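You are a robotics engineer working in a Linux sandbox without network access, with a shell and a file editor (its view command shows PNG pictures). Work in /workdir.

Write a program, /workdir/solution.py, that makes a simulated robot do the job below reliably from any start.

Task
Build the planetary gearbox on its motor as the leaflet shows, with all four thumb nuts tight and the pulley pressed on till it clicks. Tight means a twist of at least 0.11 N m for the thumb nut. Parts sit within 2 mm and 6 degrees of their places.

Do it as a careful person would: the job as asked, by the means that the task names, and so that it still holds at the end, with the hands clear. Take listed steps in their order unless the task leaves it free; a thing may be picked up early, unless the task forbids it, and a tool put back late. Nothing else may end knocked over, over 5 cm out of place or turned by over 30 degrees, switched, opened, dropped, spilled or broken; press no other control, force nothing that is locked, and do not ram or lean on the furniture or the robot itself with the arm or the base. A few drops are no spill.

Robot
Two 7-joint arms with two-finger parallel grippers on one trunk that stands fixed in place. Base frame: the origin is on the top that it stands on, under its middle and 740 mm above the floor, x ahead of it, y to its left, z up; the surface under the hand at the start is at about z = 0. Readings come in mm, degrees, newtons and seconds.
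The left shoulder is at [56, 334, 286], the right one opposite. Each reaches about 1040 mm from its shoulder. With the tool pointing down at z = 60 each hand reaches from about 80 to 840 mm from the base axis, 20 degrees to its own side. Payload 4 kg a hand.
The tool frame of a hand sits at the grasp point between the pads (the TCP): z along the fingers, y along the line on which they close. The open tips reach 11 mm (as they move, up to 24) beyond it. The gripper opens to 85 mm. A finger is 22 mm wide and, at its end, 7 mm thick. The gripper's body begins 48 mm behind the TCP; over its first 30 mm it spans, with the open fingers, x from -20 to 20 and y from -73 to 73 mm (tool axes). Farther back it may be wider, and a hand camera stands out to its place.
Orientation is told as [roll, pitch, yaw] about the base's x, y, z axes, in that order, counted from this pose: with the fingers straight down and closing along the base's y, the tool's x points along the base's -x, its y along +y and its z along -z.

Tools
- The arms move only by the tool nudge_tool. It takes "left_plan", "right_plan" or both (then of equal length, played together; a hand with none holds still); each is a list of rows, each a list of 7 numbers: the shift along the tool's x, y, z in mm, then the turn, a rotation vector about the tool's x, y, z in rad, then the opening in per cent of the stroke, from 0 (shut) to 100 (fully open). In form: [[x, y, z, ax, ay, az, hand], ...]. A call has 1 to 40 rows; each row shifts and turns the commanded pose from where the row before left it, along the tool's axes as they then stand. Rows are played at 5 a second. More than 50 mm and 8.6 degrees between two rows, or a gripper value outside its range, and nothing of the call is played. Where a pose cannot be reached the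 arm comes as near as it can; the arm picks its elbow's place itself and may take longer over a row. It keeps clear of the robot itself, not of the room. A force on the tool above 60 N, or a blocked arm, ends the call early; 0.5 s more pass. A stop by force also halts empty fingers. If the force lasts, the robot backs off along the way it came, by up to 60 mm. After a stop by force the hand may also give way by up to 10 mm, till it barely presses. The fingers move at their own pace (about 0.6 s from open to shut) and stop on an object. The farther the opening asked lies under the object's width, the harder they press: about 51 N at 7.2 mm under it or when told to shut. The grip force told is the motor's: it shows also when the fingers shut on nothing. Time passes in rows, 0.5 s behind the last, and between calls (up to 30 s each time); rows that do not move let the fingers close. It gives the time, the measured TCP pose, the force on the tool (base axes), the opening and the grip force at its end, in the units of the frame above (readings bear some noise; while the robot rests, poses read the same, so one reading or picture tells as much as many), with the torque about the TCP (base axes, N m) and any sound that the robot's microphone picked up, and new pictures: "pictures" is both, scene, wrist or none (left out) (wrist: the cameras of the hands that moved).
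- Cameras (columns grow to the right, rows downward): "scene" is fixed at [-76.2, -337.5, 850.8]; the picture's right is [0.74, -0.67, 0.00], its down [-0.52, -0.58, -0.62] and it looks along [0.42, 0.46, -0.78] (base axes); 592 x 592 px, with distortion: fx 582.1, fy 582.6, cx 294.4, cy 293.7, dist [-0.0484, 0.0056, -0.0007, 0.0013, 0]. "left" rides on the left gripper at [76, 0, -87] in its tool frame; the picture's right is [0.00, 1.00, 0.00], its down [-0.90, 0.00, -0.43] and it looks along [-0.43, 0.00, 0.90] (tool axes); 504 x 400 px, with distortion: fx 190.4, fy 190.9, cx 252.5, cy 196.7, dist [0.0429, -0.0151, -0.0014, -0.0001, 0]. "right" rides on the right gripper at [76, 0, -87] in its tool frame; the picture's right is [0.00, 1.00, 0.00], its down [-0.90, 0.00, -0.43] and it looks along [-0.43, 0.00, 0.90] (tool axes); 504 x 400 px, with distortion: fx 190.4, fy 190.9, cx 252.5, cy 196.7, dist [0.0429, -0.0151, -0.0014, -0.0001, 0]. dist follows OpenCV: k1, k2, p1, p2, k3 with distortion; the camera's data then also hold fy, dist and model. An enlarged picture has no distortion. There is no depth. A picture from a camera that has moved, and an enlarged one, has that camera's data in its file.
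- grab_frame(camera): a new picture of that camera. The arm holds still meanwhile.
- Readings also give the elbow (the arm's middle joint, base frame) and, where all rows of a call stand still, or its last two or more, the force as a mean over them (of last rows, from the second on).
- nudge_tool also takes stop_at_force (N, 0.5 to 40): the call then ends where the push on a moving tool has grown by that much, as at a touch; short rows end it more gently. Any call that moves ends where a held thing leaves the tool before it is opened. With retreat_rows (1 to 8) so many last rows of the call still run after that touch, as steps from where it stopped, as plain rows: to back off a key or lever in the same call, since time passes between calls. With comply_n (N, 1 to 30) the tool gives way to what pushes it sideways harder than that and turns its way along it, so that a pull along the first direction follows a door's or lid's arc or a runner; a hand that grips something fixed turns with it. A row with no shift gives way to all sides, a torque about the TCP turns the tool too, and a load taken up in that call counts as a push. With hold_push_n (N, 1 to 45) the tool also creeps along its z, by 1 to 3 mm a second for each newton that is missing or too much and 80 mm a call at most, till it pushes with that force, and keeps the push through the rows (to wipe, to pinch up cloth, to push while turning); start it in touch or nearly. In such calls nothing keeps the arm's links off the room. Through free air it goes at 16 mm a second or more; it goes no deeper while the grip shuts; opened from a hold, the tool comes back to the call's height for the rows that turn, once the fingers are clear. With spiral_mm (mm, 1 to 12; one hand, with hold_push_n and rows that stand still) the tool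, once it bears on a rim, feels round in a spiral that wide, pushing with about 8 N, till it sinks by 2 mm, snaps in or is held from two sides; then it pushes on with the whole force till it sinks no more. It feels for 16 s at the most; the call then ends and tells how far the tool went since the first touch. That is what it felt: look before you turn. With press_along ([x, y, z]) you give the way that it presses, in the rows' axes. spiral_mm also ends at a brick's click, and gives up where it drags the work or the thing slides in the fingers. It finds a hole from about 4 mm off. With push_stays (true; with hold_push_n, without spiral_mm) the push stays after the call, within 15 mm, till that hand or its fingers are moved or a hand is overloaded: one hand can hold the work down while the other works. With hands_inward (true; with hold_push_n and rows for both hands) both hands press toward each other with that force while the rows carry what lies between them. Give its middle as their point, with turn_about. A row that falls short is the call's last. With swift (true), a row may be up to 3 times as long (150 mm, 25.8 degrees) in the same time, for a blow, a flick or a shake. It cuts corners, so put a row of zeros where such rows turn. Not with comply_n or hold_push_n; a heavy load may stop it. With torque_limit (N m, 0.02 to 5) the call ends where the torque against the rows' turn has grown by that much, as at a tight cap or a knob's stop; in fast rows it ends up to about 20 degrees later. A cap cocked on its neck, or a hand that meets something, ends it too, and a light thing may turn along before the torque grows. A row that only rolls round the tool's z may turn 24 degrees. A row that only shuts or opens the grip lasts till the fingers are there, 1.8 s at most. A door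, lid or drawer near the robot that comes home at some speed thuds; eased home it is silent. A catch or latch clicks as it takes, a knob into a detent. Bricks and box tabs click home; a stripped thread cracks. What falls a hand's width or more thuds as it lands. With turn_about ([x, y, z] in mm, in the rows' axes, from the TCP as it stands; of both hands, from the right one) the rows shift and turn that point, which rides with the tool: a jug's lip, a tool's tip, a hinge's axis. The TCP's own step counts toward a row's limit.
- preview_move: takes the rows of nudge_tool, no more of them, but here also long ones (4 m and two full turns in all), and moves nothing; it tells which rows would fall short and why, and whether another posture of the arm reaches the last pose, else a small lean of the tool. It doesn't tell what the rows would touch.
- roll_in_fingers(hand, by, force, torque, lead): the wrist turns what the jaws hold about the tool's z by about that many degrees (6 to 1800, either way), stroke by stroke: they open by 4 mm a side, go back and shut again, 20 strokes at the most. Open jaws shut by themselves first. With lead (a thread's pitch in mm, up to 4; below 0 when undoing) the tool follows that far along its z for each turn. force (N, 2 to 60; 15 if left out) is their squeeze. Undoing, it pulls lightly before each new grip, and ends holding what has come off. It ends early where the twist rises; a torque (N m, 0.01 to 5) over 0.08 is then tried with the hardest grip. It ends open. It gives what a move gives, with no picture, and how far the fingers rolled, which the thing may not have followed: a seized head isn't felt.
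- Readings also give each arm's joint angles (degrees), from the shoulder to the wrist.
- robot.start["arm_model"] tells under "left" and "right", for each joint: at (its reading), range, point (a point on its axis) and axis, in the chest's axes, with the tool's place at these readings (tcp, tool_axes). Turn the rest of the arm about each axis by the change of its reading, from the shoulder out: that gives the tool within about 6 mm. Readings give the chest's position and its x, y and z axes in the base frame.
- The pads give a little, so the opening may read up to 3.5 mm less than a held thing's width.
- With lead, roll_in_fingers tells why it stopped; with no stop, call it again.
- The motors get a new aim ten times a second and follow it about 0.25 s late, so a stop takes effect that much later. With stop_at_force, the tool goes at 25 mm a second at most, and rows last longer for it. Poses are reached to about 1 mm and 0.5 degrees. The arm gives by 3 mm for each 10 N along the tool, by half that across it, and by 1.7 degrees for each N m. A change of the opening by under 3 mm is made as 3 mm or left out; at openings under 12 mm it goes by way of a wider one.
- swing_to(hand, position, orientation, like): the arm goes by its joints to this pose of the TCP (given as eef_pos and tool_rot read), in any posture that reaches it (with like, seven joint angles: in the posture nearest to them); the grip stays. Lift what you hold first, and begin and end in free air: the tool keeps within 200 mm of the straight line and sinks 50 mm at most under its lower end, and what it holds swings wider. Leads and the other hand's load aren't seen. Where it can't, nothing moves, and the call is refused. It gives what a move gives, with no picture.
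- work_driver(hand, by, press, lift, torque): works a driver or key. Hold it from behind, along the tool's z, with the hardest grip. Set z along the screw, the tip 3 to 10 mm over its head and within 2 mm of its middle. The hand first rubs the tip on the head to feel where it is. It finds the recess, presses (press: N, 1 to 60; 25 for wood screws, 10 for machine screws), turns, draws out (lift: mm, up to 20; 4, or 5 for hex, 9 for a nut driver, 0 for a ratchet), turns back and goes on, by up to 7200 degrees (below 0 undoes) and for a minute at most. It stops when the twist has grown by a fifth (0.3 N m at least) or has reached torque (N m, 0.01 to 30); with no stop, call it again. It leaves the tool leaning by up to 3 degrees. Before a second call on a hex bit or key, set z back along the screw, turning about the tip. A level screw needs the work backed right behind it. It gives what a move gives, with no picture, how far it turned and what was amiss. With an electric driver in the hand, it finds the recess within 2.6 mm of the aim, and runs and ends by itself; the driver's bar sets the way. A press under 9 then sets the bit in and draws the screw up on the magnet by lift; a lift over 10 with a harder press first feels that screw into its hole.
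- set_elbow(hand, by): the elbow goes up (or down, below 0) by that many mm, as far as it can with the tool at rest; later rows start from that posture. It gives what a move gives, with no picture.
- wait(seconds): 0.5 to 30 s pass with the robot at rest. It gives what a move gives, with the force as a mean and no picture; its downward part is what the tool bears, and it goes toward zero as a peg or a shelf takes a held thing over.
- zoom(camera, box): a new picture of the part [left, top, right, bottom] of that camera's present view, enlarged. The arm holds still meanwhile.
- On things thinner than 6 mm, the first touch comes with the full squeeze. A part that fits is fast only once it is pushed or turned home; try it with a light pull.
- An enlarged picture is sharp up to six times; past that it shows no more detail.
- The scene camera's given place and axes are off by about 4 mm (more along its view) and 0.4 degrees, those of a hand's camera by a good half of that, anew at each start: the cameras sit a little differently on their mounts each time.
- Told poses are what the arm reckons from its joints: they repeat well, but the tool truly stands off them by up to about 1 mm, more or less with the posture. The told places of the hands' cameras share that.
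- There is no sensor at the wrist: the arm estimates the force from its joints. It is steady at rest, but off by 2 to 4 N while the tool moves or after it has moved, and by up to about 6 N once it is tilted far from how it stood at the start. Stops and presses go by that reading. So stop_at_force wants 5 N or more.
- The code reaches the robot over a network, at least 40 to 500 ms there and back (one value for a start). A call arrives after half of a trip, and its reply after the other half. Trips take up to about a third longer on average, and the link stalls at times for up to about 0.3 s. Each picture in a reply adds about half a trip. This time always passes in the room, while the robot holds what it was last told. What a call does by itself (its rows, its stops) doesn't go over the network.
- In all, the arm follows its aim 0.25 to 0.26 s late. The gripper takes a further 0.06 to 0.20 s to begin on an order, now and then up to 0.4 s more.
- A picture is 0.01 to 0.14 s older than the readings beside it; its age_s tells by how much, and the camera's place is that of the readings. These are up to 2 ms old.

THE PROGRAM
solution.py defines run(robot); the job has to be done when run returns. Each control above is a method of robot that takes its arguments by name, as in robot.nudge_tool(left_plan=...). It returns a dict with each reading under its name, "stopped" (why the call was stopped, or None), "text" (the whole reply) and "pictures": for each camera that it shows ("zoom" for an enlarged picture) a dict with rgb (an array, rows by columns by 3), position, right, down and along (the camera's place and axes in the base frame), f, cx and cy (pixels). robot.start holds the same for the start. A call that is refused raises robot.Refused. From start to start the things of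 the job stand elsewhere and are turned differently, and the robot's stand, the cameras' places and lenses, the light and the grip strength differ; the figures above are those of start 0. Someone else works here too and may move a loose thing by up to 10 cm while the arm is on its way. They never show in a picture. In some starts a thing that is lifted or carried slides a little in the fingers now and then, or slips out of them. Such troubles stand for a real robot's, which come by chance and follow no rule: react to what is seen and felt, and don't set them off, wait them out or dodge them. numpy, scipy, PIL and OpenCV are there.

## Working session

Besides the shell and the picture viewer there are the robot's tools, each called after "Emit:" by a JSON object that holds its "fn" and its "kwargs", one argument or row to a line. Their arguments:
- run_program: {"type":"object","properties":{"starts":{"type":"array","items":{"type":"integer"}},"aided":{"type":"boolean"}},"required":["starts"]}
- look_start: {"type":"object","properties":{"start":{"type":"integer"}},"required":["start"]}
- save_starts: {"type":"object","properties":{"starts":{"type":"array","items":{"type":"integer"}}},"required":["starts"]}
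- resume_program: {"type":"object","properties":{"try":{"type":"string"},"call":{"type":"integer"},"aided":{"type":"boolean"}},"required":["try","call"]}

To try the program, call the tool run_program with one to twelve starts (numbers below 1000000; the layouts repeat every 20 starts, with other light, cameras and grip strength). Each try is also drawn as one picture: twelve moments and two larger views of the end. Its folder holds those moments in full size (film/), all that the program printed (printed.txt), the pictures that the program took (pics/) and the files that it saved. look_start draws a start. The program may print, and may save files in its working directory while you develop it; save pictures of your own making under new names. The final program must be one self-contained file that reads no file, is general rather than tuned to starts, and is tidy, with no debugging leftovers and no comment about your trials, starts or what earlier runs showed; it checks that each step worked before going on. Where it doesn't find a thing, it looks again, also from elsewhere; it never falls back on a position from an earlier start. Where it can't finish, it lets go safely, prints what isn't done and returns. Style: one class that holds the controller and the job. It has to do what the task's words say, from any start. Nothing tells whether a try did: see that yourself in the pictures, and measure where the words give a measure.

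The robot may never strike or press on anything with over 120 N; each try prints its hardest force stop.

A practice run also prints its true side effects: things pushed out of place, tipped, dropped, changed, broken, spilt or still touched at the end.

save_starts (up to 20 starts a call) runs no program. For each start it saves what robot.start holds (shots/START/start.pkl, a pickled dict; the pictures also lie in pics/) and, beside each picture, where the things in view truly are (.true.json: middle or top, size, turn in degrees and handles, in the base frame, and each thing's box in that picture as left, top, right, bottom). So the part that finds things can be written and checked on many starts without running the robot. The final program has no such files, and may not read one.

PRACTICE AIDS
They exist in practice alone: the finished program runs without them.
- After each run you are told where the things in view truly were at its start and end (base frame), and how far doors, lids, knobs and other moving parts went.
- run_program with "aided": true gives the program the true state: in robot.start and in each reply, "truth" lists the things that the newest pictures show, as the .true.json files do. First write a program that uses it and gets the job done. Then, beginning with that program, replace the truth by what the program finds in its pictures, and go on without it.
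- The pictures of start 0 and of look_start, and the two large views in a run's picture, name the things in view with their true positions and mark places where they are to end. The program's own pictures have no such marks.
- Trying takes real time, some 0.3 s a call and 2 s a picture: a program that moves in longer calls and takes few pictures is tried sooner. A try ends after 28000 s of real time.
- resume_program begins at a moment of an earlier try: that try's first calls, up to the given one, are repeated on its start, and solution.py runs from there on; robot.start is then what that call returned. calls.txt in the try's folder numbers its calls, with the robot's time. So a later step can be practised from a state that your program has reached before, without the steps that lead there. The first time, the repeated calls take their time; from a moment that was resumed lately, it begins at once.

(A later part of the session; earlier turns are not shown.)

```bash
cd /workdir/dev && wc -l src/* && cat src/0_head.py src/1_motion.py
```

```text
  162 src/0_head.py
  252 src/1_motion.py
  293 src/2_vision.py
  268 src/3_look.py
  329 src/4_job.py
 1304 total
"""Builds the planetary gearbox on its motor, in the order of the leaflet.

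Lengths are in mm and angles in degrees. A pose is a rotation R and a place t in the base
frame; a part's own frame has its origin in the middle of its underside.
"""
from types import SimpleNamespace as Record

import cv2
import numpy as np
from scipy import ndimage
from scipy.spatial.transform import Rotation

UP = np.array([0.0, 0.0, 1.0])
SIDE = {"left": 1, "right": -1}
DOWN = np.diag([-1.0, 1.0, -1.0])       # the tool's axes at roll, pitch and yaw 0


def turn(axis, angle):
    return Rotation.from_euler(axis, angle, degrees=True).as_matrix()


def wrap(angle, period=360):
    return (angle + period / 2) % period - period / 2


def yaw_of(R):
    """The heading of a frame's x or, if the frame leans much, of its z."""
    x, y, _ = R[:, 0 if abs(R[2, 2]) > .94 else 2]
    return np.degrees(np.arctan2(y, x))


def tilt_of(R):
    return np.degrees(np.arccos(np.clip(R[2, 2], -1, 1)))


def upright(thing):
    return thing.R[2, 2] > .94


def polar(radius, angle):
    angle = np.radians(angle)
    return np.stack([radius * np.cos(angle), radius * np.sin(angle)], -1)


def disc(radius):
    size = 2 * int(round(radius)) + 1
    return cv2.getStructuringElement(cv2.MORPH_ELLIPSE, (size, size))


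# A shape is a list of bodies: (is it cut away, its level outlines from the bottom up).

def lathe(profile, at=(0, 0), cut=False):
    n = int(np.clip(6 * max(r for r, _ in profile), 24, 96))
    return cut, [np.c_[polar(r, np.arange(n) * 360 / n) + at, np.full(n, z)] for r, z in profile]


def prism(outline, bottom, top, cut=False):
    return cut, [np.c_[outline, np.full(len(outline), z)] for z in (bottom, top)]


def slab(half_x, half_y, corner):
    inner = np.array([half_x - corner, half_y - corner])
    return np.concatenate([polar(corner, a + np.linspace(0, 90, 7)) + np.sign(polar(1, a + 45)) * inner
                           for a in (0, 90, 180, 270)])


def teeth(count, flank):
    """Outline of a gear from the radii and half widths along one tooth's flank."""
    tooth = [(r, -np.degrees(w / r)) for r, w in flank] + [(r, np.degrees(w / r)) for r, w in flank[::-1]]
    return np.array([polar(r, a + 360 * k / count) for k in range(count) for r, a in tooth])


STUDS = np.array([(24, 24), (-24, -24), (-24, 24), (24, -24)])
PINS = polar(15.75, np.array([0, 120, 240]))
GEAR_BORE = lathe([(2.7, 0), (2.7, 16.3), (3.2, 16.8)], cut=True)
SHAPES = {
    "motor": [prism(slab(30, 52, 4), 0, 4), prism(slab(21, 21, 4), 4, 45), prism(slab(30, 30, 6), 45, 50),
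              lathe([(8.3, 50), (8.3, 55.5), (7.8, 56)]), lathe([(2.4, 56), (2.4, 71.2), (1.4, 72.4)]),
              *[lathe([(2.5, 50), (2.5, 95), (1, 97)], at) for at in STUDS]],
    "sun": [prism(teeth(9, [(5.2, 1), (6.4, 1), (8, .15)]), .2, 9.6),
            lathe([(5.6, 10), (5.6, 16.4), (5.2, 16.8)]), GEAR_BORE],
    "carrier": [lathe([(21.5, 0), (21.5, 5.5)]), lathe([(8.8, 0), (8.8, 5.5)], cut=True),
                *[lathe([(2.5, 5.5), (2.5, 27), (1.5, 28)], at) for at in PINS]],
    "ring": [prism(slab(30, 30, 6), 0, 17), lathe([(26.5, 16), (26.5, 17)], cut=True),
             lathe([(23.3, 0), (23.3, 16)], cut=True),
             *[lathe([(2.75, 0), (2.75, 16), (3.7, 17)], at, True) for at in STUDS]],
    "planet": [prism(teeth(12, [(7.1, .6), (9, .6), (10.3, .2)]), 0, 9.6),
               lathe([(6.55, 10), (6.55, 16.4), (6.15, 16.8)]), GEAR_BORE],
    "plate": [lathe([(21.5, 0), (21.5, 5.5)]), lathe([(4, 5.5), (4, 32), (3, 33)]),
              *[lathe([(2.8, 0), (2.8, 5.5)], at, True) for at in PINS]],
    "cover": [prism(slab(30, 30, 6), 0, 23), lathe([(8, 12), (8, 16)], cut=True),
              lathe([(12.2, 16), (12.2, 22.2), (13, 23)], cut=True),
              *[lathe([(2.8, 0), (2.8, 22.2), (3.65, 23)], at, True) for at in STUDS]],
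    "bearing": [lathe([(12, 0), (12, 6.7), (11.7, 7)]), lathe([(4.2, 0), (4.2, 7)], cut=True),
                *[lathe([(radius, z)]) for radius in (6, 10.5) for z in (0, 7)]],
    "nut": [lathe([(4.8, 0), (4.8, 4)]), lathe([(9.85, 4.4), (9.85, 11.6), (9.3, 12.5)]),
            lathe([(3.3, 0), (3.3, 12.5)], cut=True)],
    "pulley": [lathe([(6, 0), (6, 2.1)]), lathe([(4.2, 0), (4.2, 14)], cut=True),
               lathe([(12.9, 2.1), (12.9, 2.8), (11.4, 3.7), (11.4, 16.4), (12.9, 17.3), (12.9, 18.1)])],
    "stand": [lathe([(26, 0), (26, 4)]), lathe([(8, 4), (8, 18)])],
    "finger": [prism(slab(11, 3.25, .5) + [0, 3.25], 0, 38), prism(slab(7.5, 6.6, .5) + [0, 6.6], 6, 44),
               prism(slab(19, 15, .5) + [0, 16], 44, 80)],
}

# Colours, as ranges of log(red / green), log(green / blue) and log brightness, less the table's.
RED = (.45, 9), (-9, .2), (-9, 9)
GREEN = (-9, -.35), (-.1, 9), (-9, 9)
BLUE = (-9, -.3), (-9, -.5), (-9, 9)
ORANGE = (.24, .7), (.3, 9), (-9, 9)
YELLOW = (-.15, .15), (.25, 9), (-9, 9)
BRASS = (-.15, .3), (.12, .75), (-9, 9)
GLARE = (-.35, .15), (-.45, .75), (.25, 9)
PALE = (-.3, -.04), (-.45, -.11), (-.15, 9)
GREY = (-.4, -.03), (-.55, -.1), (-9, 9)
SLATE = (-.4, -.05), (-.55, -.12), (-9, -.3)
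BLACK = (-.4, .15), (-.55, .1), (-9, -.9)

ANY = -9, 9


def records(fields, rows):
    return {name: Record(**dict(zip(fields.split(), values))) for name, *values in rows}


# count: how many there are; period: the turn that leaves it looking the same (0 if round);
# radius, height: its bulk; rest: how high it lies at the start; face: radius and height of a circle
# that bears its colour; eye: how much brighter its middle is than that; least: merit of a true find.
KINDS = records("count period radius height rest face eye least colours", [
    ("motor", 1, 180, 42, 97, 0, (20, 50), ANY, .35, [GREY, BLACK]),
    ("sun", 1, 40, 8.4, 17, 0, (4.5, 17), ANY, .28, [YELLOW]),
    ("carrier", 1, 120, 21.5, 28, 0, (19.5, 5.5), ANY, .3, [BLUE]),
    ("ring", 1, 90, 34, 17, 0, (28.5, 17), ANY, .3, [PALE]),
    ("planet", 3, 30, 10.6, 17, 0, (5, 17), ANY, .2, [RED]),
    ("plate", 1, 120, 21.5, 33, 0, (10, 5.5), ANY, .3, [GREEN]),
    ("cover", 1, 90, 34, 23, 0, (22, 23), ANY, .25, [ORANGE]),
    ("bearing", 1, 0, 12, 7, 11, (8.2, 7), (.3, 9), .22, [SLATE, BLACK]),
    ("nut", 4, 0, 10, 12.5, 0, (6.5, 12.5), ANY, .42, [BRASS, GLARE]),
    ("pulley", 1, 0, 13, 18.1, 0, (8.2, 18.1), (-.3, .3), .48, [SLATE, BLACK])])

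# width: what a straight hand holds, its finger tips low above the part's underside; bulk, waist: what
# a tilted hand holds, and how high on the part; every: the steps in which the jaws can be turned round it;
# entry, stop, seat: how high its underside is when it first meets the gearbox, when it slides on no
# farther, and when it is home; push: the force that it may take; play: the turn by which it is tried again.
GRIPS = records("width low bulk waist every entry stop seat push play", [
    ("sun", 11.2, 11, 16, 4.8, 5, 72.4, 56, 56, 20, 0),
    ("carrier", 43, 1, 43, 2.7, 5, 73, 50, 50, 11, 0),
    ("ring", 60, 4, 60, 8.5, 90, 97, 50, 50, 12, .8),
    ("planet", 13, 12, 20.6, 4.8, 2.5, 78, 56, 56, 18, 7),
    ("plate", 8, 14, 43, 2.7, 5, 78, 73, 73, 12, 2),
    ("cover", 60, 7, 60, 11.5, 90, 106, 67, 67, 12, .8),
    ("bearing", 24, 1, 24, 3.5, 5, 106, 96, 83, 22, 0),
    ("nut", 20, 4, 20, 8.2, 5, 97, 94.5, 90, 9, 0),
    ("pulley", 26, 1.5, 26, 10, 5, 106, 96, 90, 20, 0)])

# Where a part meets a rim it is tried again, shifted along the tool's x and y and turned by its play.
TRIES = [(0, 0, 0), (.8, 0, 1), (-.8, 0, -1), (0, .8, -1), (0, -.8, 1), (1.6, 0, 0), (-1.6, 0, 0), (0, 0, 2), (0, 0, -2)]

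CRUISE = 190                            # the tool's height on its way between two places
OUTLOOKS = (280, 220), (340, 150), (230, 150)       # from where a hand surveys its half of the table
TILTS = -42, 60                         # how far the tool can tilt close to the table
MAP_CELL = 4                            # the map of the table top that is free of tall things
MAP_X, MAP_Y = np.arange(-200, 800, MAP_CELL), np.arange(-800, 800, MAP_CELL)


class Gearbox:
    """Controller and job: finds the parts, then takes and seats them one by one."""

    def __init__(self, robot):
        self.robot, self.reply = robot, robot.start
        self.models = {name: self.make_model(bodies) for name, bodies in SHAPES.items()}
        self.aim = {hand: self.tool(hand) for hand in SIDE}
        self.opening = {hand: min(85, self.reply[hand + "_width"]) for hand in SIDE}
        self.camera = {}
        for hand in SIDE:
            picture = self.reply["pictures"][hand]
            self.camera[hand] = Record(**vars(self.within(self.tool(hand), self.camera_pose(picture))),
                                       f=picture["f"], centre=np.array([picture["cx"], picture["cy"]]),
                                       size=np.array(picture["rgb"].shape[1::-1]), error=np.zeros(6), looks=1)
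        self.motor = None               # as the survey saw it
        self.motor_for = {}             # as each hand reckons it
        self.loose, self.fixed = [], []
        self.built = []                 # in the motor's frame
        self.held = None                # in the frame of the working hand
        self.working = None
        self.lost_at = None             # where a part was last missed
        self.clicked = False
        self.open_map = np.zeros((len(MAP_X), len(MAP_Y)), bool)
        self.room = None

    def note(self, *words):
        print(*words)

    # ------------------------------------------------------------------ poses and moves

    @staticmethod
    def onto(frame, thing):
        """A thing's pose, given in a frame, in that frame's parent."""
        return Record(**{**vars(thing), "R": frame.R @ thing.R, "t": frame.t + frame.R @ thing.t})

    @staticmethod
    def within(frame, thing):
        return Record(**{**vars(thing), "R": frame.R.T @ thing.R, "t": (thing.t - frame.t) @ frame.R})

    @staticmethod
    def raised(pose, by):
        return Record(**{**vars(pose), "t": pose.t + by * UP})

    @staticmethod
    def pointing(heading, tilt=0):
        """The tool's axes, fingers down, with its camera toward a heading and tilted up."""
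        return turn("z", heading) @ np.diag([1.0, -1, -1]) @ turn("y", tilt)

    @staticmethod
    def tip(width):
        """How far the finger tips reach beyond the TCP at an opening."""
        return np.sqrt(57.15 ** 2 - (width / 2 - 5.7) ** 2) - 32.9

    @staticmethod
    def middle(thing):
        return thing.t + thing.R[:, 2] * KINDS[thing.kind].height / 2

    def outline(self, thing):
        return self.models[thing.kind].points @ thing.R.T + thing.t

    def resting(self, name, R, spot):
        """A part that is turned by R and lies on a spot, with its middle above that."""
        part = Record(kind=name, R=R, t=np.zeros(3))
        part.t = spot - np.r_[self.middle(part)[:2], self.outline(part)[:, 2].min()]
        return part

    def tool(self, hand):
        return Record(R=turn("xyz", self.reply[hand + "_tool_rot"]) @ DOWN, t=np.array(self.reply[hand + "_eef_pos"]))

    def fingers(self, hand):
        width = self.reply[hand + "_width"]
        return [self.onto(self.tool(hand), Record(kind="finger", R=np.diag([-side, side, -1.0]),
                                                  t=np.array([0, side * width / 2, self.tip(width)])))
                for side in (1, -1)]

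    @staticmethod
    def joints(hand, pose):
        """Joint angles for a pose with the elbow straight above the arm's line, or None."""
        side, upper, fore = SIDE[hand], 420.8, 314.4
        wrist = pose.t - 309.5 * pose.R[:, 2] - [60, 330 * side, 286]
        span = np.linalg.norm(wrist)
        bend = (span ** 2 - upper ** 2 - fore ** 2) / (2 * upper * fore)
        if abs(bend) > 1:
            return None
        elbow, swing = np.arccos(bend), np.degrees(np.arctan2(wrist[1], wrist[0]))
        shoulder = np.degrees(np.arccos(wrist[2] / span) - np.arctan2(fore * np.sin(elbow), upper + fore * bend))
        forearm = turn("z", swing) @ turn("y", shoulder + np.degrees(elbow))
        rest = forearm.T @ pose.R @ turn("z", 180)
        a, b, c = np.degrees([np.arctan2(rest[1, 2], rest[0, 2]), np.arccos(np.clip(rest[2, 2], -1, 1)),
                              np.arctan2(rest[2, 1], -rest[2, 0])])
        return np.array([-side * swing, shoulder, 0, np.degrees(elbow), side * a, b, side * c])

    def rows(self, hand, pose, step):
        """Rows that lead straight from the commanded pose to another."""
        start = self.aim[hand]
        twist = Rotation.from_matrix(start.R.T @ pose.R).as_rotvec()
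        n = int(max(1, np.ceil(np.linalg.norm(pose.t - start.t) / step), np.ceil(np.linalg.norm(twist) / .1)))
        return [[*map(float, (pose.t - start.t) / n @ start.R @ Rotation.from_rotvec(twist * i / n).as_matrix()),
                 *map(float, twist / n), self.opening[hand] / .85] for i in range(n)]

    def arrived(self, hand, pose):
        """Tells whether a move ended at its pose; breaks off where the held part is gone."""
        reached = not self.reply["stopped"] and np.linalg.norm(self.tool(hand).t - pose.t) < 35
        self.aim[hand] = pose if reached else self.tool(hand)
        self.clicked |= "snap" in self.reply.get("heard", "")
        if self.held and hand == self.working and self.reply[hand + "_width"] < self.held.width - 3.5:
            self.held, self.lost_at = None, self.tool(hand).t
            raise InterruptedError("the part has left the fingers")
        return reached

    def move(self, hand, pose, step=25, **options):
        """Goes straight to a pose, and tells whether it got there."""
        start, rows = self.aim[hand], self.rows(hand, pose, step)
        for i in range(0, len(rows), 40):
            self.reply = self.robot.nudge_tool(**{hand + "_plan": rows[i:i + 40]}, **options)
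            if self.reply["stopped"]:
                break
        reached = self.arrived(hand, pose)
        if "row's line" in (self.reply["stopped"] or ""):       # after a touch the command stays on its line
            way = pose.t - start.t
            share = np.clip((self.aim[hand].t - start.t) @ way / (way @ way + 1e-9), 0, 1)
            twist = Rotation.from_matrix(start.R.T @ pose.R).as_rotvec()
            self.aim[hand] = Record(R=start.R @ Rotation.from_rotvec(share * twist).as_matrix(), t=start.t + share * way)
        return reached

    def grip(self, hand, opening):
        self.opening[hand] = float(np.clip(opening, 0, 85))
        self.reply = self.robot.nudge_tool(**{hand + "_plan": 2 * self.rows(hand, self.aim[hand], 1)})
        self.arrived(hand, self.aim[hand])
        return self.reply[hand + "_width"]

    def rise(self, hand, height=CRUISE, **options):
        """Straight up to a height, unless the tool is there already."""
        lack = height - self.aim[hand].t[2]
        return lack < 1 or self.move(hand, self.raised(self.aim[hand], lack), **options)

    def swing(self, hand, pose):
        """Goes by the joints to a pose in free air."""
        joints = self.joints(hand, pose)
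        if joints is None:
            return False
        try:
            self.reply = self.robot.swing_to(
                hand=hand, position=pose.t.tolist(), like=np.clip(joints, -175, 175).tolist(),
                orientation=Rotation.from_matrix(pose.R @ DOWN).as_euler("xyz", degrees=True).tolist())
        except self.robot.Refused:
            return False
        return self.arrived(hand, pose)

    def park(self, hand):
        self.rise(hand)
        self.swing(hand, Record(R=self.pointing(0), t=np.array([170.0, 320 * SIDE[hand], 450])))
        if self.working == hand:
            self.working = None

    def travel(self, hand, pose, height=CRUISE):
        """Brings the tool above a pose, with the other arm out of the way."""
        if self.working not in (hand, None):
            self.park(self.working)
        self.working = hand
        above = self.raised(pose, max(0, height - pose.t[2]))
        now = self.aim[hand]
        if np.linalg.norm((now.t - above.t)[:2]) < 15 and tilt_of(now.R.T @ pose.R) < 5 \
                and abs(yaw_of(now.R.T @ pose.R)) < 10:
            return self.move(hand, above)
        self.rise(hand)
        halfway = Record(R=self.pointing(-30 * SIDE[hand]), t=np.array([330.0, 150 * SIDE[hand], 300]))
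        return self.swing(hand, above) or not self.reply["stopped"] and self.swing(hand, halfway) and self.swing(hand, above)

    # ------------------------------------------------------------------ room for the hand

    def hand_points(self, opening, width):
        """Points on the hand in the tool's frame, and how far each should keep from things."""
        half, tip = opening / 2, self.tip(width)
        boxes = [((-11, 11), (half, half + 6.5), (tip - 38, tip), 2.8, 0),
                 ((-7.5, 7.5), (half + 6.5, half + 13.2), (tip - 44, tip - 6), 3.8, 0),
                 ((-20, 20), (half + 12, half + 31), (-60, tip - 44), 10, 2),
                 ((-20, 20), (0, 73), (-100, -60), 15, 4),
                 ((-54, 38), (0, 38), (-135, -82), 19, 4),
                 ((61, 105), (0, 22), (-121, -77), 15, 4),
                 ((-46, 80), (0, 46), (-172, -135), 25, 4),
                 ((-42, 42), (0, 42), (-350, -172), 30, 6)]
        points = []
        for *spans, step, margin in boxes:
            grid = np.stack(np.meshgrid(*(np.linspace(a, b, 1 + int(np.ceil((b - a) / step))) for a, b in spans)), -1)
            grid = grid.reshape(-1, 3)
            on_edge = np.isclose(grid[:, :, None], spans).any(2).sum(1) >= 2
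            points.append(np.c_[grid, np.full(len(grid), margin)][on_edge | (grid[:, 2] == spans[2][1])])
        points = np.concatenate(points)
        points = np.r_[points, points * [1, -1, 1, 1]]
        return points[:, :3], points[:, 3]

    def blocks(self, things):
        """Upright blocks that bound some things: middle, half sizes, radius, top and yaw."""
        blocks = []
        for thing in things:
            if upright(thing):
                blocks += [[*(thing.t + thing.R @ [x, y, 0])[:2], *sizes, thing.t[2] + top, yaw_of(thing.R)]
                           for x, y, *sizes, top in self.models[thing.kind].blocks]
            else:
                middle, points = self.middle(thing), self.outline(thing)
                blocks.append([*middle[:2], 99, 99, np.hypot(*(points - middle).T[:2]).max(), points[:, 2].max(), 0])
        return np.array(blocks)

    def robot_blocks(self, hand):
        """The trunk, the arms' feet and the parked hand, each with a margin round it."""
        side = SIDE[hand]
        posts = [(0, 0, 46, 100), (45, 0, 27, 112), (-10, 0, 27, 140), (-35, 0, 22, 240), (-70, 0, 35, 900),
                 (60, 330 * side, 46, 330), (60, -330 * side, 46, 900), (170, -320 * side, 75, 900)]
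        return np.array([[x, y, 999, 999, r + 14, top + 14, 0] for x, y, r, top in posts])

    @staticmethod
    def distance(points, blocks, stretch=1):
        """Each point's distance from the nearest block, with heights stretched."""
        dx, dy = points[:, :1] - blocks[:, 0], points[:, 1:2] - blocks[:, 1]
        cos, sin = polar(1, blocks[:, 6]).T
        level = np.maximum(np.maximum(abs(dx * cos + dy * sin) - blocks[:, 2], abs(dy * cos - dx * sin) - blocks[:, 3]),
                           np.hypot(dx, dy) - blocks[:, 4])
        return np.maximum(level, stretch * (points[:, 2:] - blocks[:, 5])).min(1)

    def clearance(self, pose, hand_points, blocks):
        """The least room that the hand has at a pose, and on its way down there."""
        points, margins = hand_points
        points = points @ pose.R.T + pose.t
        near = blocks[np.linalg.norm(blocks[:, :2] - pose.t[:2], axis=1) - blocks[:, 4] < 120 + 5 * tilt_of(DOWN @ pose.R)]
        stretch = np.where(margins > 0, 1, 6)[:, None]                      # finger tips may come low
        room = self.distance(points, near, stretch) if len(near) else np.full(len(points), 99.0)
        room = np.where(margins > 0, np.minimum(room, points[:, 2]), room)
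        under = points[:, :2] - .5 * points[:, 2:] * self.motor.R[:2, 0]     # the leaflet leans back
        cells = np.clip(np.rint((under - [MAP_X[0], MAP_Y[0]]) / MAP_CELL).astype(int), 0, np.array(self.room.shape) - 1)
        return (np.minimum(room, self.room[cells[:, 0], cells[:, 1]]) - margins).min()

    def strain(self, hand, pose):
        """How awkward the arm is at a pose and above it; infinite where it cannot get there."""
        worst = 0
        for lift in (0, 45, max(0, CRUISE - pose.t[2])):
            joints = self.joints(hand, self.raised(pose, lift))
            if joints is None or (abs(joints) > [120, 120, 1, 142, 100, 113, 160]).any() or joints[3] < 25 \
                    or joints[5] < 10:
                return np.inf
            worst = max(worst, (joints[6] / 130) ** 4 + (max(0, joints[3] - 132) / 10) ** 2
                        + (max(0, 70 - joints[3]) / 25) ** 2 + (max(0, -joints[0] - 25) / 25) ** 2
                        + (max(0, joints[5] - 95) / 10) ** 2)
        return worst

    def cost(self, hand, pose, hand_points, blocks):
        strain = self.strain(hand, pose)
        if strain == np.inf:
            return strain
        return strain + 12 * np.exp(-max(self.clearance(pose, hand_points, blocks), -20) / 2)
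```

```bash
cd /workdir/dev && cat src/4_job.py
```

```text
    # ------------------------------------------------------------------ planning grips

    def grip_pose(self, part, heading, tilt=0, offset=0):
        """The tool's pose that holds a part. A tilted hand takes it low, a fallen part by its waist."""
        R, (width, low) = self.pointing(heading, tilt), self.grip_size(part, tilt)
        if not upright(part):
            waist = part.t + GRIPS[part.kind].waist * part.R[:, 2]
            room = waist[2] - self.outline(part)[:, 2].min() - low - self.sag(tilt)
            return Record(R=R, t=waist + R[:, 2] * (min(9, room / -R[2, 2]) - self.tip(width)))
        along = offset - 11 * np.clip(tilt / 35, -1, 1)
        low += (11 - abs(along)) * np.sin(np.radians(abs(tilt)))
        return Record(R=R, t=part.t + low * UP - R @ [along, 0, self.tip(width)])

    @staticmethod
    def grip_size(part, tilt):
        grip = GRIPS[part.kind]
        return (grip.width, grip.low) if upright(part) and (not tilt or part.kind == "plate") else (grip.bulk, 1.5)

    @staticmethod
    def sag(tilt):
        """How far a tilted finger's rounded corner hangs below the middle of its tip."""
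        return 4 + polar(1, abs(tilt)) @ [-4, 7]

    @staticmethod
    def righting(axis):
        """The tool's tilt at which an axis, given in the tool's frame, points up."""
        return np.degrees(np.arctan2(axis[0], -axis[2]))

    def surroundings(self, hand, without=None):
        things = [thing for thing in self.loose if thing is not without] + self.fixed + self.assembly(hand)
        return np.r_[self.blocks(things), self.robot_blocks(hand)]

    def seat_costs(self, hand, goal, offset):
        """The cost of letting go of a part at its goal, for the tool's headings in steps of 2.5 degrees."""
        goal, grip = self.onto(self.assembly(hand)[0], goal), GRIPS[goal.kind]
        points, blocks = self.hand_points(grip.width + 3, grip.width), self.blocks(self.assembly(hand))
        if goal.kind in ("planet", "bearing", "nut"):
            goal = self.raised(goal, 5)
        return np.array([self.cost(hand, self.grip_pose(goal, yaw_of(goal.R) + 2.5 * i, 0, offset), points, blocks)
                         for i in range(144)])

    def plan_grip(self, part, goal, barred):
        """The best way to take a part: so that it can be seated directly, or else to move it or stand it up."""
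        grip, period = GRIPS[part.kind], KINDS[part.kind].period or 2.5
        offsets = (-2, 2) if part.kind == "planet" else (0,)
        seats = {(hand, offset): self.seat_costs(hand, goal, offset) for hand in SIDE for offset in offsets}
        easiest = min(costs.min() for costs in seats.values())
        plans = []

        def consider(hand, tilt, offset, every, direct):
            blocks, width = self.surroundings(hand, part), self.grip_size(part, tilt)[0]
            points = self.hand_points(width + 10, width)
            for turned in np.arange(0, 360, every):
                if (hand, turned // 30, tilt) not in barred:
                    pose = self.grip_pose(part, yaw_of(part.R) + turned, tilt, offset)
                    ways = np.rint((turned + np.arange(0, 360, period)) / 2.5).astype(int) % 144
                    wanted = self.righting(part.R[:, 2] @ pose.R)
                    extra = seats[hand, offset][ways].min() - easiest if direct \
                        else 5 + abs(tilt) / 14 + abs(wanted - np.clip(wanted, *TILTS)) / 6
                    plans.append(Record(hand=hand, turned=turned, tilt=tilt, offset=offset, direct=direct,
                                        cost=self.cost(hand, pose, points, blocks) + extra + (hand != self.working) / 2))

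        for hand, offset in seats if upright(part) else ():
            consider(hand, 0, offset, grip.every, True)
        if not plans or part.t[2] < 20 and min(plan.cost for plan in plans) > 6.5:
            for hand in SIDE:
                for tilt in range(-42, 43 if upright(part) else 57, 7):
                    consider(hand, tilt, 0, max(grip.every, 15) if abs(part.R[2, 2]) > .94 else 180, False)
        return min(plans, key=lambda plan: plan.cost)

    def plan_rest(self, hand):
        """Poses of the tool, best first, that set the held part down where a straight hand can take it."""
        name, blocks = self.held.kind, self.surroundings(hand)
        spots = np.array([(x, y, 0.0) for x in range(160, 490, 15) for y in range(-330, 331, 15)])
        room = np.minimum(self.distance(spots, blocks), self.room[(spots[:, 0].astype(int) - MAP_X[0]) // MAP_CELL,
                                                                  (spots[:, 1].astype(int) - MAP_Y[0]) // MAP_CELL])
        from_feet = np.hypot(spots[:, 0] - 60, abs(spots[:, 1]) - 330)
        merit = np.minimum(room - KINDS[name].radius, 55) - np.maximum(0, 290 - from_feet) \
            - np.maximum(0, 210 - np.hypot(*spots.T[:2])) - np.linalg.norm(spots - self.aim[hand].t * [1, 1, 0], axis=1) / 25
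        width, wanted = self.reply[hand + "_width"], self.righting(self.held.R[:, 2])
        points, plans = self.hand_points(width + 10, width), []
        for i in np.argsort(-merit)[:120:6]:
            for tilt in {np.clip(wanted, *TILTS), np.clip(wanted, TILTS[0] + 10, TILTS[1] - 10)}:
                for heading in range(0, 360, 15):
                    pose = self.carrying(self.resting(name, self.pointing(heading, tilt) @ self.held.R, spots[i]))
                    pose.t[2] = max(pose.t[2], 1 + self.sag(tilt) - self.tip(width) * pose.R[2, 2])
                    pose.cost = self.cost(hand, pose, points, blocks) + abs(wanted - tilt) / 6 - merit[i] / 10
                    plans.append(pose)
        return [pose for pose in sorted(plans, key=lambda pose: pose.cost)[:30:6] if pose.cost < 60]

    def carrying(self, pose):
        """The tool's pose that brings the held part to a pose."""
        R = pose.R @ self.held.R.T
        return Record(R=R, t=pose.t - R @ self.held.t)

    # ------------------------------------------------------------------ taking parts

    def choose(self, name):
        """The loose part of a kind to take next: one that lies on the gearbox, or else the likeliest."""
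        if self.missing(name):
            self.hunt(name)
        parts = [thing for thing in self.loose if thing.kind == name]
        if not parts:
            raise RuntimeError(f"no {name} is to be found")
        return max(parts, key=lambda part: (part.t[2] > 40, not upright(part), part.merit))

    def take(self, part, plan):
        """Takes a part as planned and lifts it; tells whether the plan was of any use."""
        hand, height = plan.hand, np.ptp(self.outline(part)[:, 2])
        width = self.grip_size(part, plan.tilt)[0]

        def pose():
            return self.grip_pose(part, yaw_of(part.R) + plan.turned, plan.tilt, plan.offset)

        if not self.travel(hand, pose()):
            return False
        self.grip(hand, max(width + 10, 50))
        seen = self.check(hand, part, 12)
        if seen:
            self.opening[hand] = width + 10
            if not self.move(hand, self.raised(pose(), height + 14), stop_at_force=20 if part.t[2] > 40 else None):
                return False
            seen = self.check(hand, part, 4)
        self.forget(part)
        if not seen:
            return True
        self.move(hand, self.raised(pose(), height + 4))
        arrived = self.move(hand, pose(), step=4, stop_at_force=10)
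        self.note("take", part.kind, "off", (self.tool(hand).t - pose().t) @ pose().R)
        if not arrived and self.tool(hand).t[2] - pose().t[2] > 2.5:
            return False
        held = self.grip(hand, width - 7)
        self.note("grip", held, self.reply[hand + "_grip_force"])
        if not width - 4 < held < width + 2:
            self.grip(hand, width + 10)
            return False
        self.held = self.within(self.tool(hand), part)
        self.held.t, self.held.width = self.held.t * [1, 0, 1], held
        self.move(hand, self.raised(self.aim[hand], 20), step=5)
        self.check_hold(hand)
        return True

    def set_down(self, hand):
        """Puts the held part on a free place of the table, as upright as can be."""
        pose = next((pose for pose in self.plan_rest(hand) if self.travel(hand, pose)), None)
        if pose is None:
            raise RuntimeError(f"there is no place to put the {self.held.kind} down")
        self.move(hand, self.raised(pose, 15))
        self.move(hand, self.raised(pose, -.5), step=2, stop_at_force=7)
        part, self.held = self.onto(self.tool(hand), self.held), None
        self.grip(hand, self.reply[hand + "_width"] + 12)
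        self.move(hand, self.raised(self.aim[hand], 30), step=8)
        self.note("released", tilt_of(part.R), part.t)
        if tilt_of(part.R) < 4 and part.t[2] < 2.5:
            self.loose.append(Record(kind=part.kind, R=turn("z", yaw_of(part.R)), t=part.t * [1, 1, 0], merit=1))
        else:
            self.forget(part)

    def fetch(self, goal):
        """Gets a part for a goal into a straight hand, and returns the plan by which it was taken."""
        barred = set()
        for _ in range(14):
            part = self.choose(goal.kind)
            plan = self.plan_grip(part, goal, barred)
            self.note("plan", part.kind, part.t, plan)
            if plan.cost == np.inf:
                break
            if not self.take(part, plan):
                barred.add((plan.hand, plan.turned // 30, plan.tilt))
            elif self.held and plan.direct:
                return plan
            elif self.held:
                self.set_down(plan.hand)
                barred = set()
        raise RuntimeError(f"the {goal.kind} cannot be taken")

    # ------------------------------------------------------------------ seating parts

    def depth(self, hand):
        """How high the held part's underside is above the motor's."""
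        return (self.onto(self.tool(hand), self.held).t - self.motor_for[hand].t)[2]

    def line_up(self, hand, place, height):
        """Brings the held part upright to a height over its place."""
        want = self.carrying(Record(R=place.R, t=np.r_[place.t[:2], self.motor_for[hand].t[2] + height]))
        self.move(hand, want, step=3, stop_at_force=15)
        self.note("   line", self.tool(hand).t - want.t, np.degrees(Rotation.from_matrix(self.tool(hand).R @ want.R.T).as_rotvec()))

    def bring(self, plan, goal):
        """Carries the held part over its goal; returns its place there."""
        hand, grip, period = plan.hand, GRIPS[goal.kind], KINDS[goal.kind].period or 2.5
        place = self.onto(self.motor_for[hand], goal)
        turns = np.arange(0, 360, period)
        seats = self.seat_costs(hand, goal, plan.offset)
        best = turns[seats[np.rint((plan.turned + turns) / 2.5).astype(int) % 144].argmin()]
        place.R = turn("z", best) @ place.R
        over = self.carrying(self.raised(place, grip.entry + 9 - goal.t[2]))
        self.note("seat cost", seats[int(round((plan.turned + best) / 2.5)) % 144], "heading", yaw_of(over.R @ DOWN) + 180)
        self.travel(hand, over)
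        self.move(hand, self.raised(over, 30))
        self.move(hand, over, step=5, stop_at_force=12)
        self.check_hold(hand)
        return place

    def insert(self, hand, place):
        """Feels the held part onto its place; tells whether it went on far enough to be let go."""
        grip, height = GRIPS[place.kind], GRIPS[place.kind].entry + 1
        for i, (x, y, spin) in enumerate(TRIES):
            trial = Record(R=turn("z", spin * grip.play) @ place.R, t=place.t + self.aim[hand].R @ [x, y, 0])
            self.line_up(hand, trial, height)
            self.move(hand, self.raised(self.aim[hand], grip.stop - 3 - height), step=2.5, stop_at_force=grip.push)
            depth = self.depth(hand)
            self.note("   lower", (x, y, spin), depth, self.reply[hand + "_contact_force"], self.reply["stopped"] and "stopped")
            if depth < min(grip.stop + 4, grip.entry - .8) or i > 1 and depth < grip.entry - 1.6:
                return True
            height = depth + 2.5
        return False

    def let_go(self, hand):
        """Opens the fingers a little, draws them off the gearbox and opens them wide."""
        held, self.held = self.held, None
        if held:
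            self.grip(hand, held.width + (3.5 if held.kind == "planet" else 6))
        for _ in range(2):
            self.rise(hand, 150, step=5, stop_at_force=15)
        self.grip(hand, 70)

    def press(self, hand, top, opening):
        """Pushes down on the gearbox's axis with the finger tips, firmly or till it clicks."""
        motor = self.motor_for[hand]
        self.grip(hand, opening)
        reach = motor.t[2] + self.tip(opening)
        pose = Record(R=self.pointing(yaw_of(self.aim[hand].R @ DOWN) + 180), t=np.r_[motor.t[:2], reach + top + 2])
        self.move(hand, pose, step=5, stop_at_force=10)
        idle = np.array(self.reply[hand + "_contact_force"])
        for _ in range(14):
            force = np.linalg.norm(self.reply[hand + "_contact_force"] - idle)
            self.note("   press", self.tool(hand).t[2] - reach, force, self.reply.get("heard"))
            if force > 50 or self.clicked:
                break
            self.move(hand, self.raised(self.aim[hand], -np.clip((54 - force) / 3.3, 1.5, 8)), step=1.5)
        self.let_go(hand)

    def roll(self, hand, by, torque):
        """Turns the nut between the fingers; tells how far, and whether the torque was reached."""
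        self.reply = self.robot.roll_in_fingers(hand=hand, by=by, force=15, torque=torque, lead=.8)
        self.aim[hand], self.opening[hand], self.held = self.tool(hand), self.reply[hand + "_width"], None
        self.note("   roll", self.reply["fingers rolled"], self.reply["strokes"], self.reply["stopped"], self.aim[hand].t, self.reply.get("heard"))
        return self.reply["fingers rolled"], "twist" in (self.reply["stopped"] or "")

    def screw(self, hand, place):
        """Runs the held nut down its stud and tightens it."""
        R = self.aim[hand].R
        for _ in range(3):
            if self.roll(hand, 1800, .13)[1]:
                break
        for _ in range(4):
            pose = self.grip_pose(place, yaw_of(R @ DOWN) + 180)
            self.rise(hand, 150)
            self.swing(hand, self.raised(pose, 32))
            self.move(hand, pose, step=5, stop_at_force=10)
            rolled, tight = self.roll(hand, 90, .2)
            if tight and rolled < 5:
                return True
        return False

    def place(self, goal):
        """One attempt to put a part on the gearbox; tells whether it ended over the gearbox."""
        try:
            plan = self.fetch(goal)
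            hand, place = plan.hand, self.bring(plan, goal)
            if not self.insert(hand, place):
                self.set_down(hand)
                return False
            if goal.kind == "nut":
                self.note("tight", self.screw(hand, place))
        except InterruptedError:
            self.note("LOST", goal.kind, self.lost_at)
            return False
        self.let_go(hand)
        return True

    def add(self, name, at=(0, 0), yaw=0):
        """Puts a part on the gearbox, again and again till it is seen to sit there."""
        goal = Record(kind=name, R=turn("z", yaw), t=np.r_[at, GRIPS[name].seat])
        for _ in range(6):
            self.clicked = False
            if not self.place(goal):
                continue
            hand = self.working
            part = self.inspect(hand, goal)
            self.note("inspect", name, part.t - goal.t, tilt_of(part.R), yaw_of(part.R), part.score)
            if part.score < .3:
                continue
            if name in ("bearing", "pulley") and part.t[2] < GRIPS[name].entry - .5:
                self.press(hand, part.t[2] + KINDS[name].height + 1, 12.5 if name == "bearing" else 0)
                part = self.inspect(hand, goal)
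                self.note("inspect", name, part.t - goal.t, tilt_of(part.R), yaw_of(part.R), part.score, self.clicked)
            if abs(part.t[2] - goal.t[2]) < 2.2 and tilt_of(part.R) < 4:
                self.built.append(Record(kind=name, R=turn("z", yaw_of(part.R)), t=np.r_[part.t[:2], goal.t[2]]))
                return self.built[-1]
            part = self.onto(self.motor_for[hand], part)
            self.loose.append(Record(kind=name, R=turn("z", yaw_of(part.R)), t=part.t, merit=2))
        raise RuntimeError(f"the {name} does not go to its place")

    def build(self):
        self.take_stock()
        for hand in SIDE:
            self.calibrate(hand)
        self.add("sun")
        carrier = self.add("carrier")
        phase = self.tooth_phase(self.add("ring"))
        for k in range(3):
            self.measure(carrier)
            angle = yaw_of(carrier.R) + 120 * k
            self.add("planet", carrier.t[:2] + polar(15.75, angle), angle + ((phase - angle) * 33 + 180) / 12)
        self.measure(carrier)
        self.add("plate", carrier.t[:2], yaw_of(carrier.R))
        self.add("cover")
        self.add("bearing")
        for stud in STUDS:
            self.add("nut", stud)
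        self.add("pulley")
        self.park(self.working)


def run(robot):
    Gearbox(robot).build()
```

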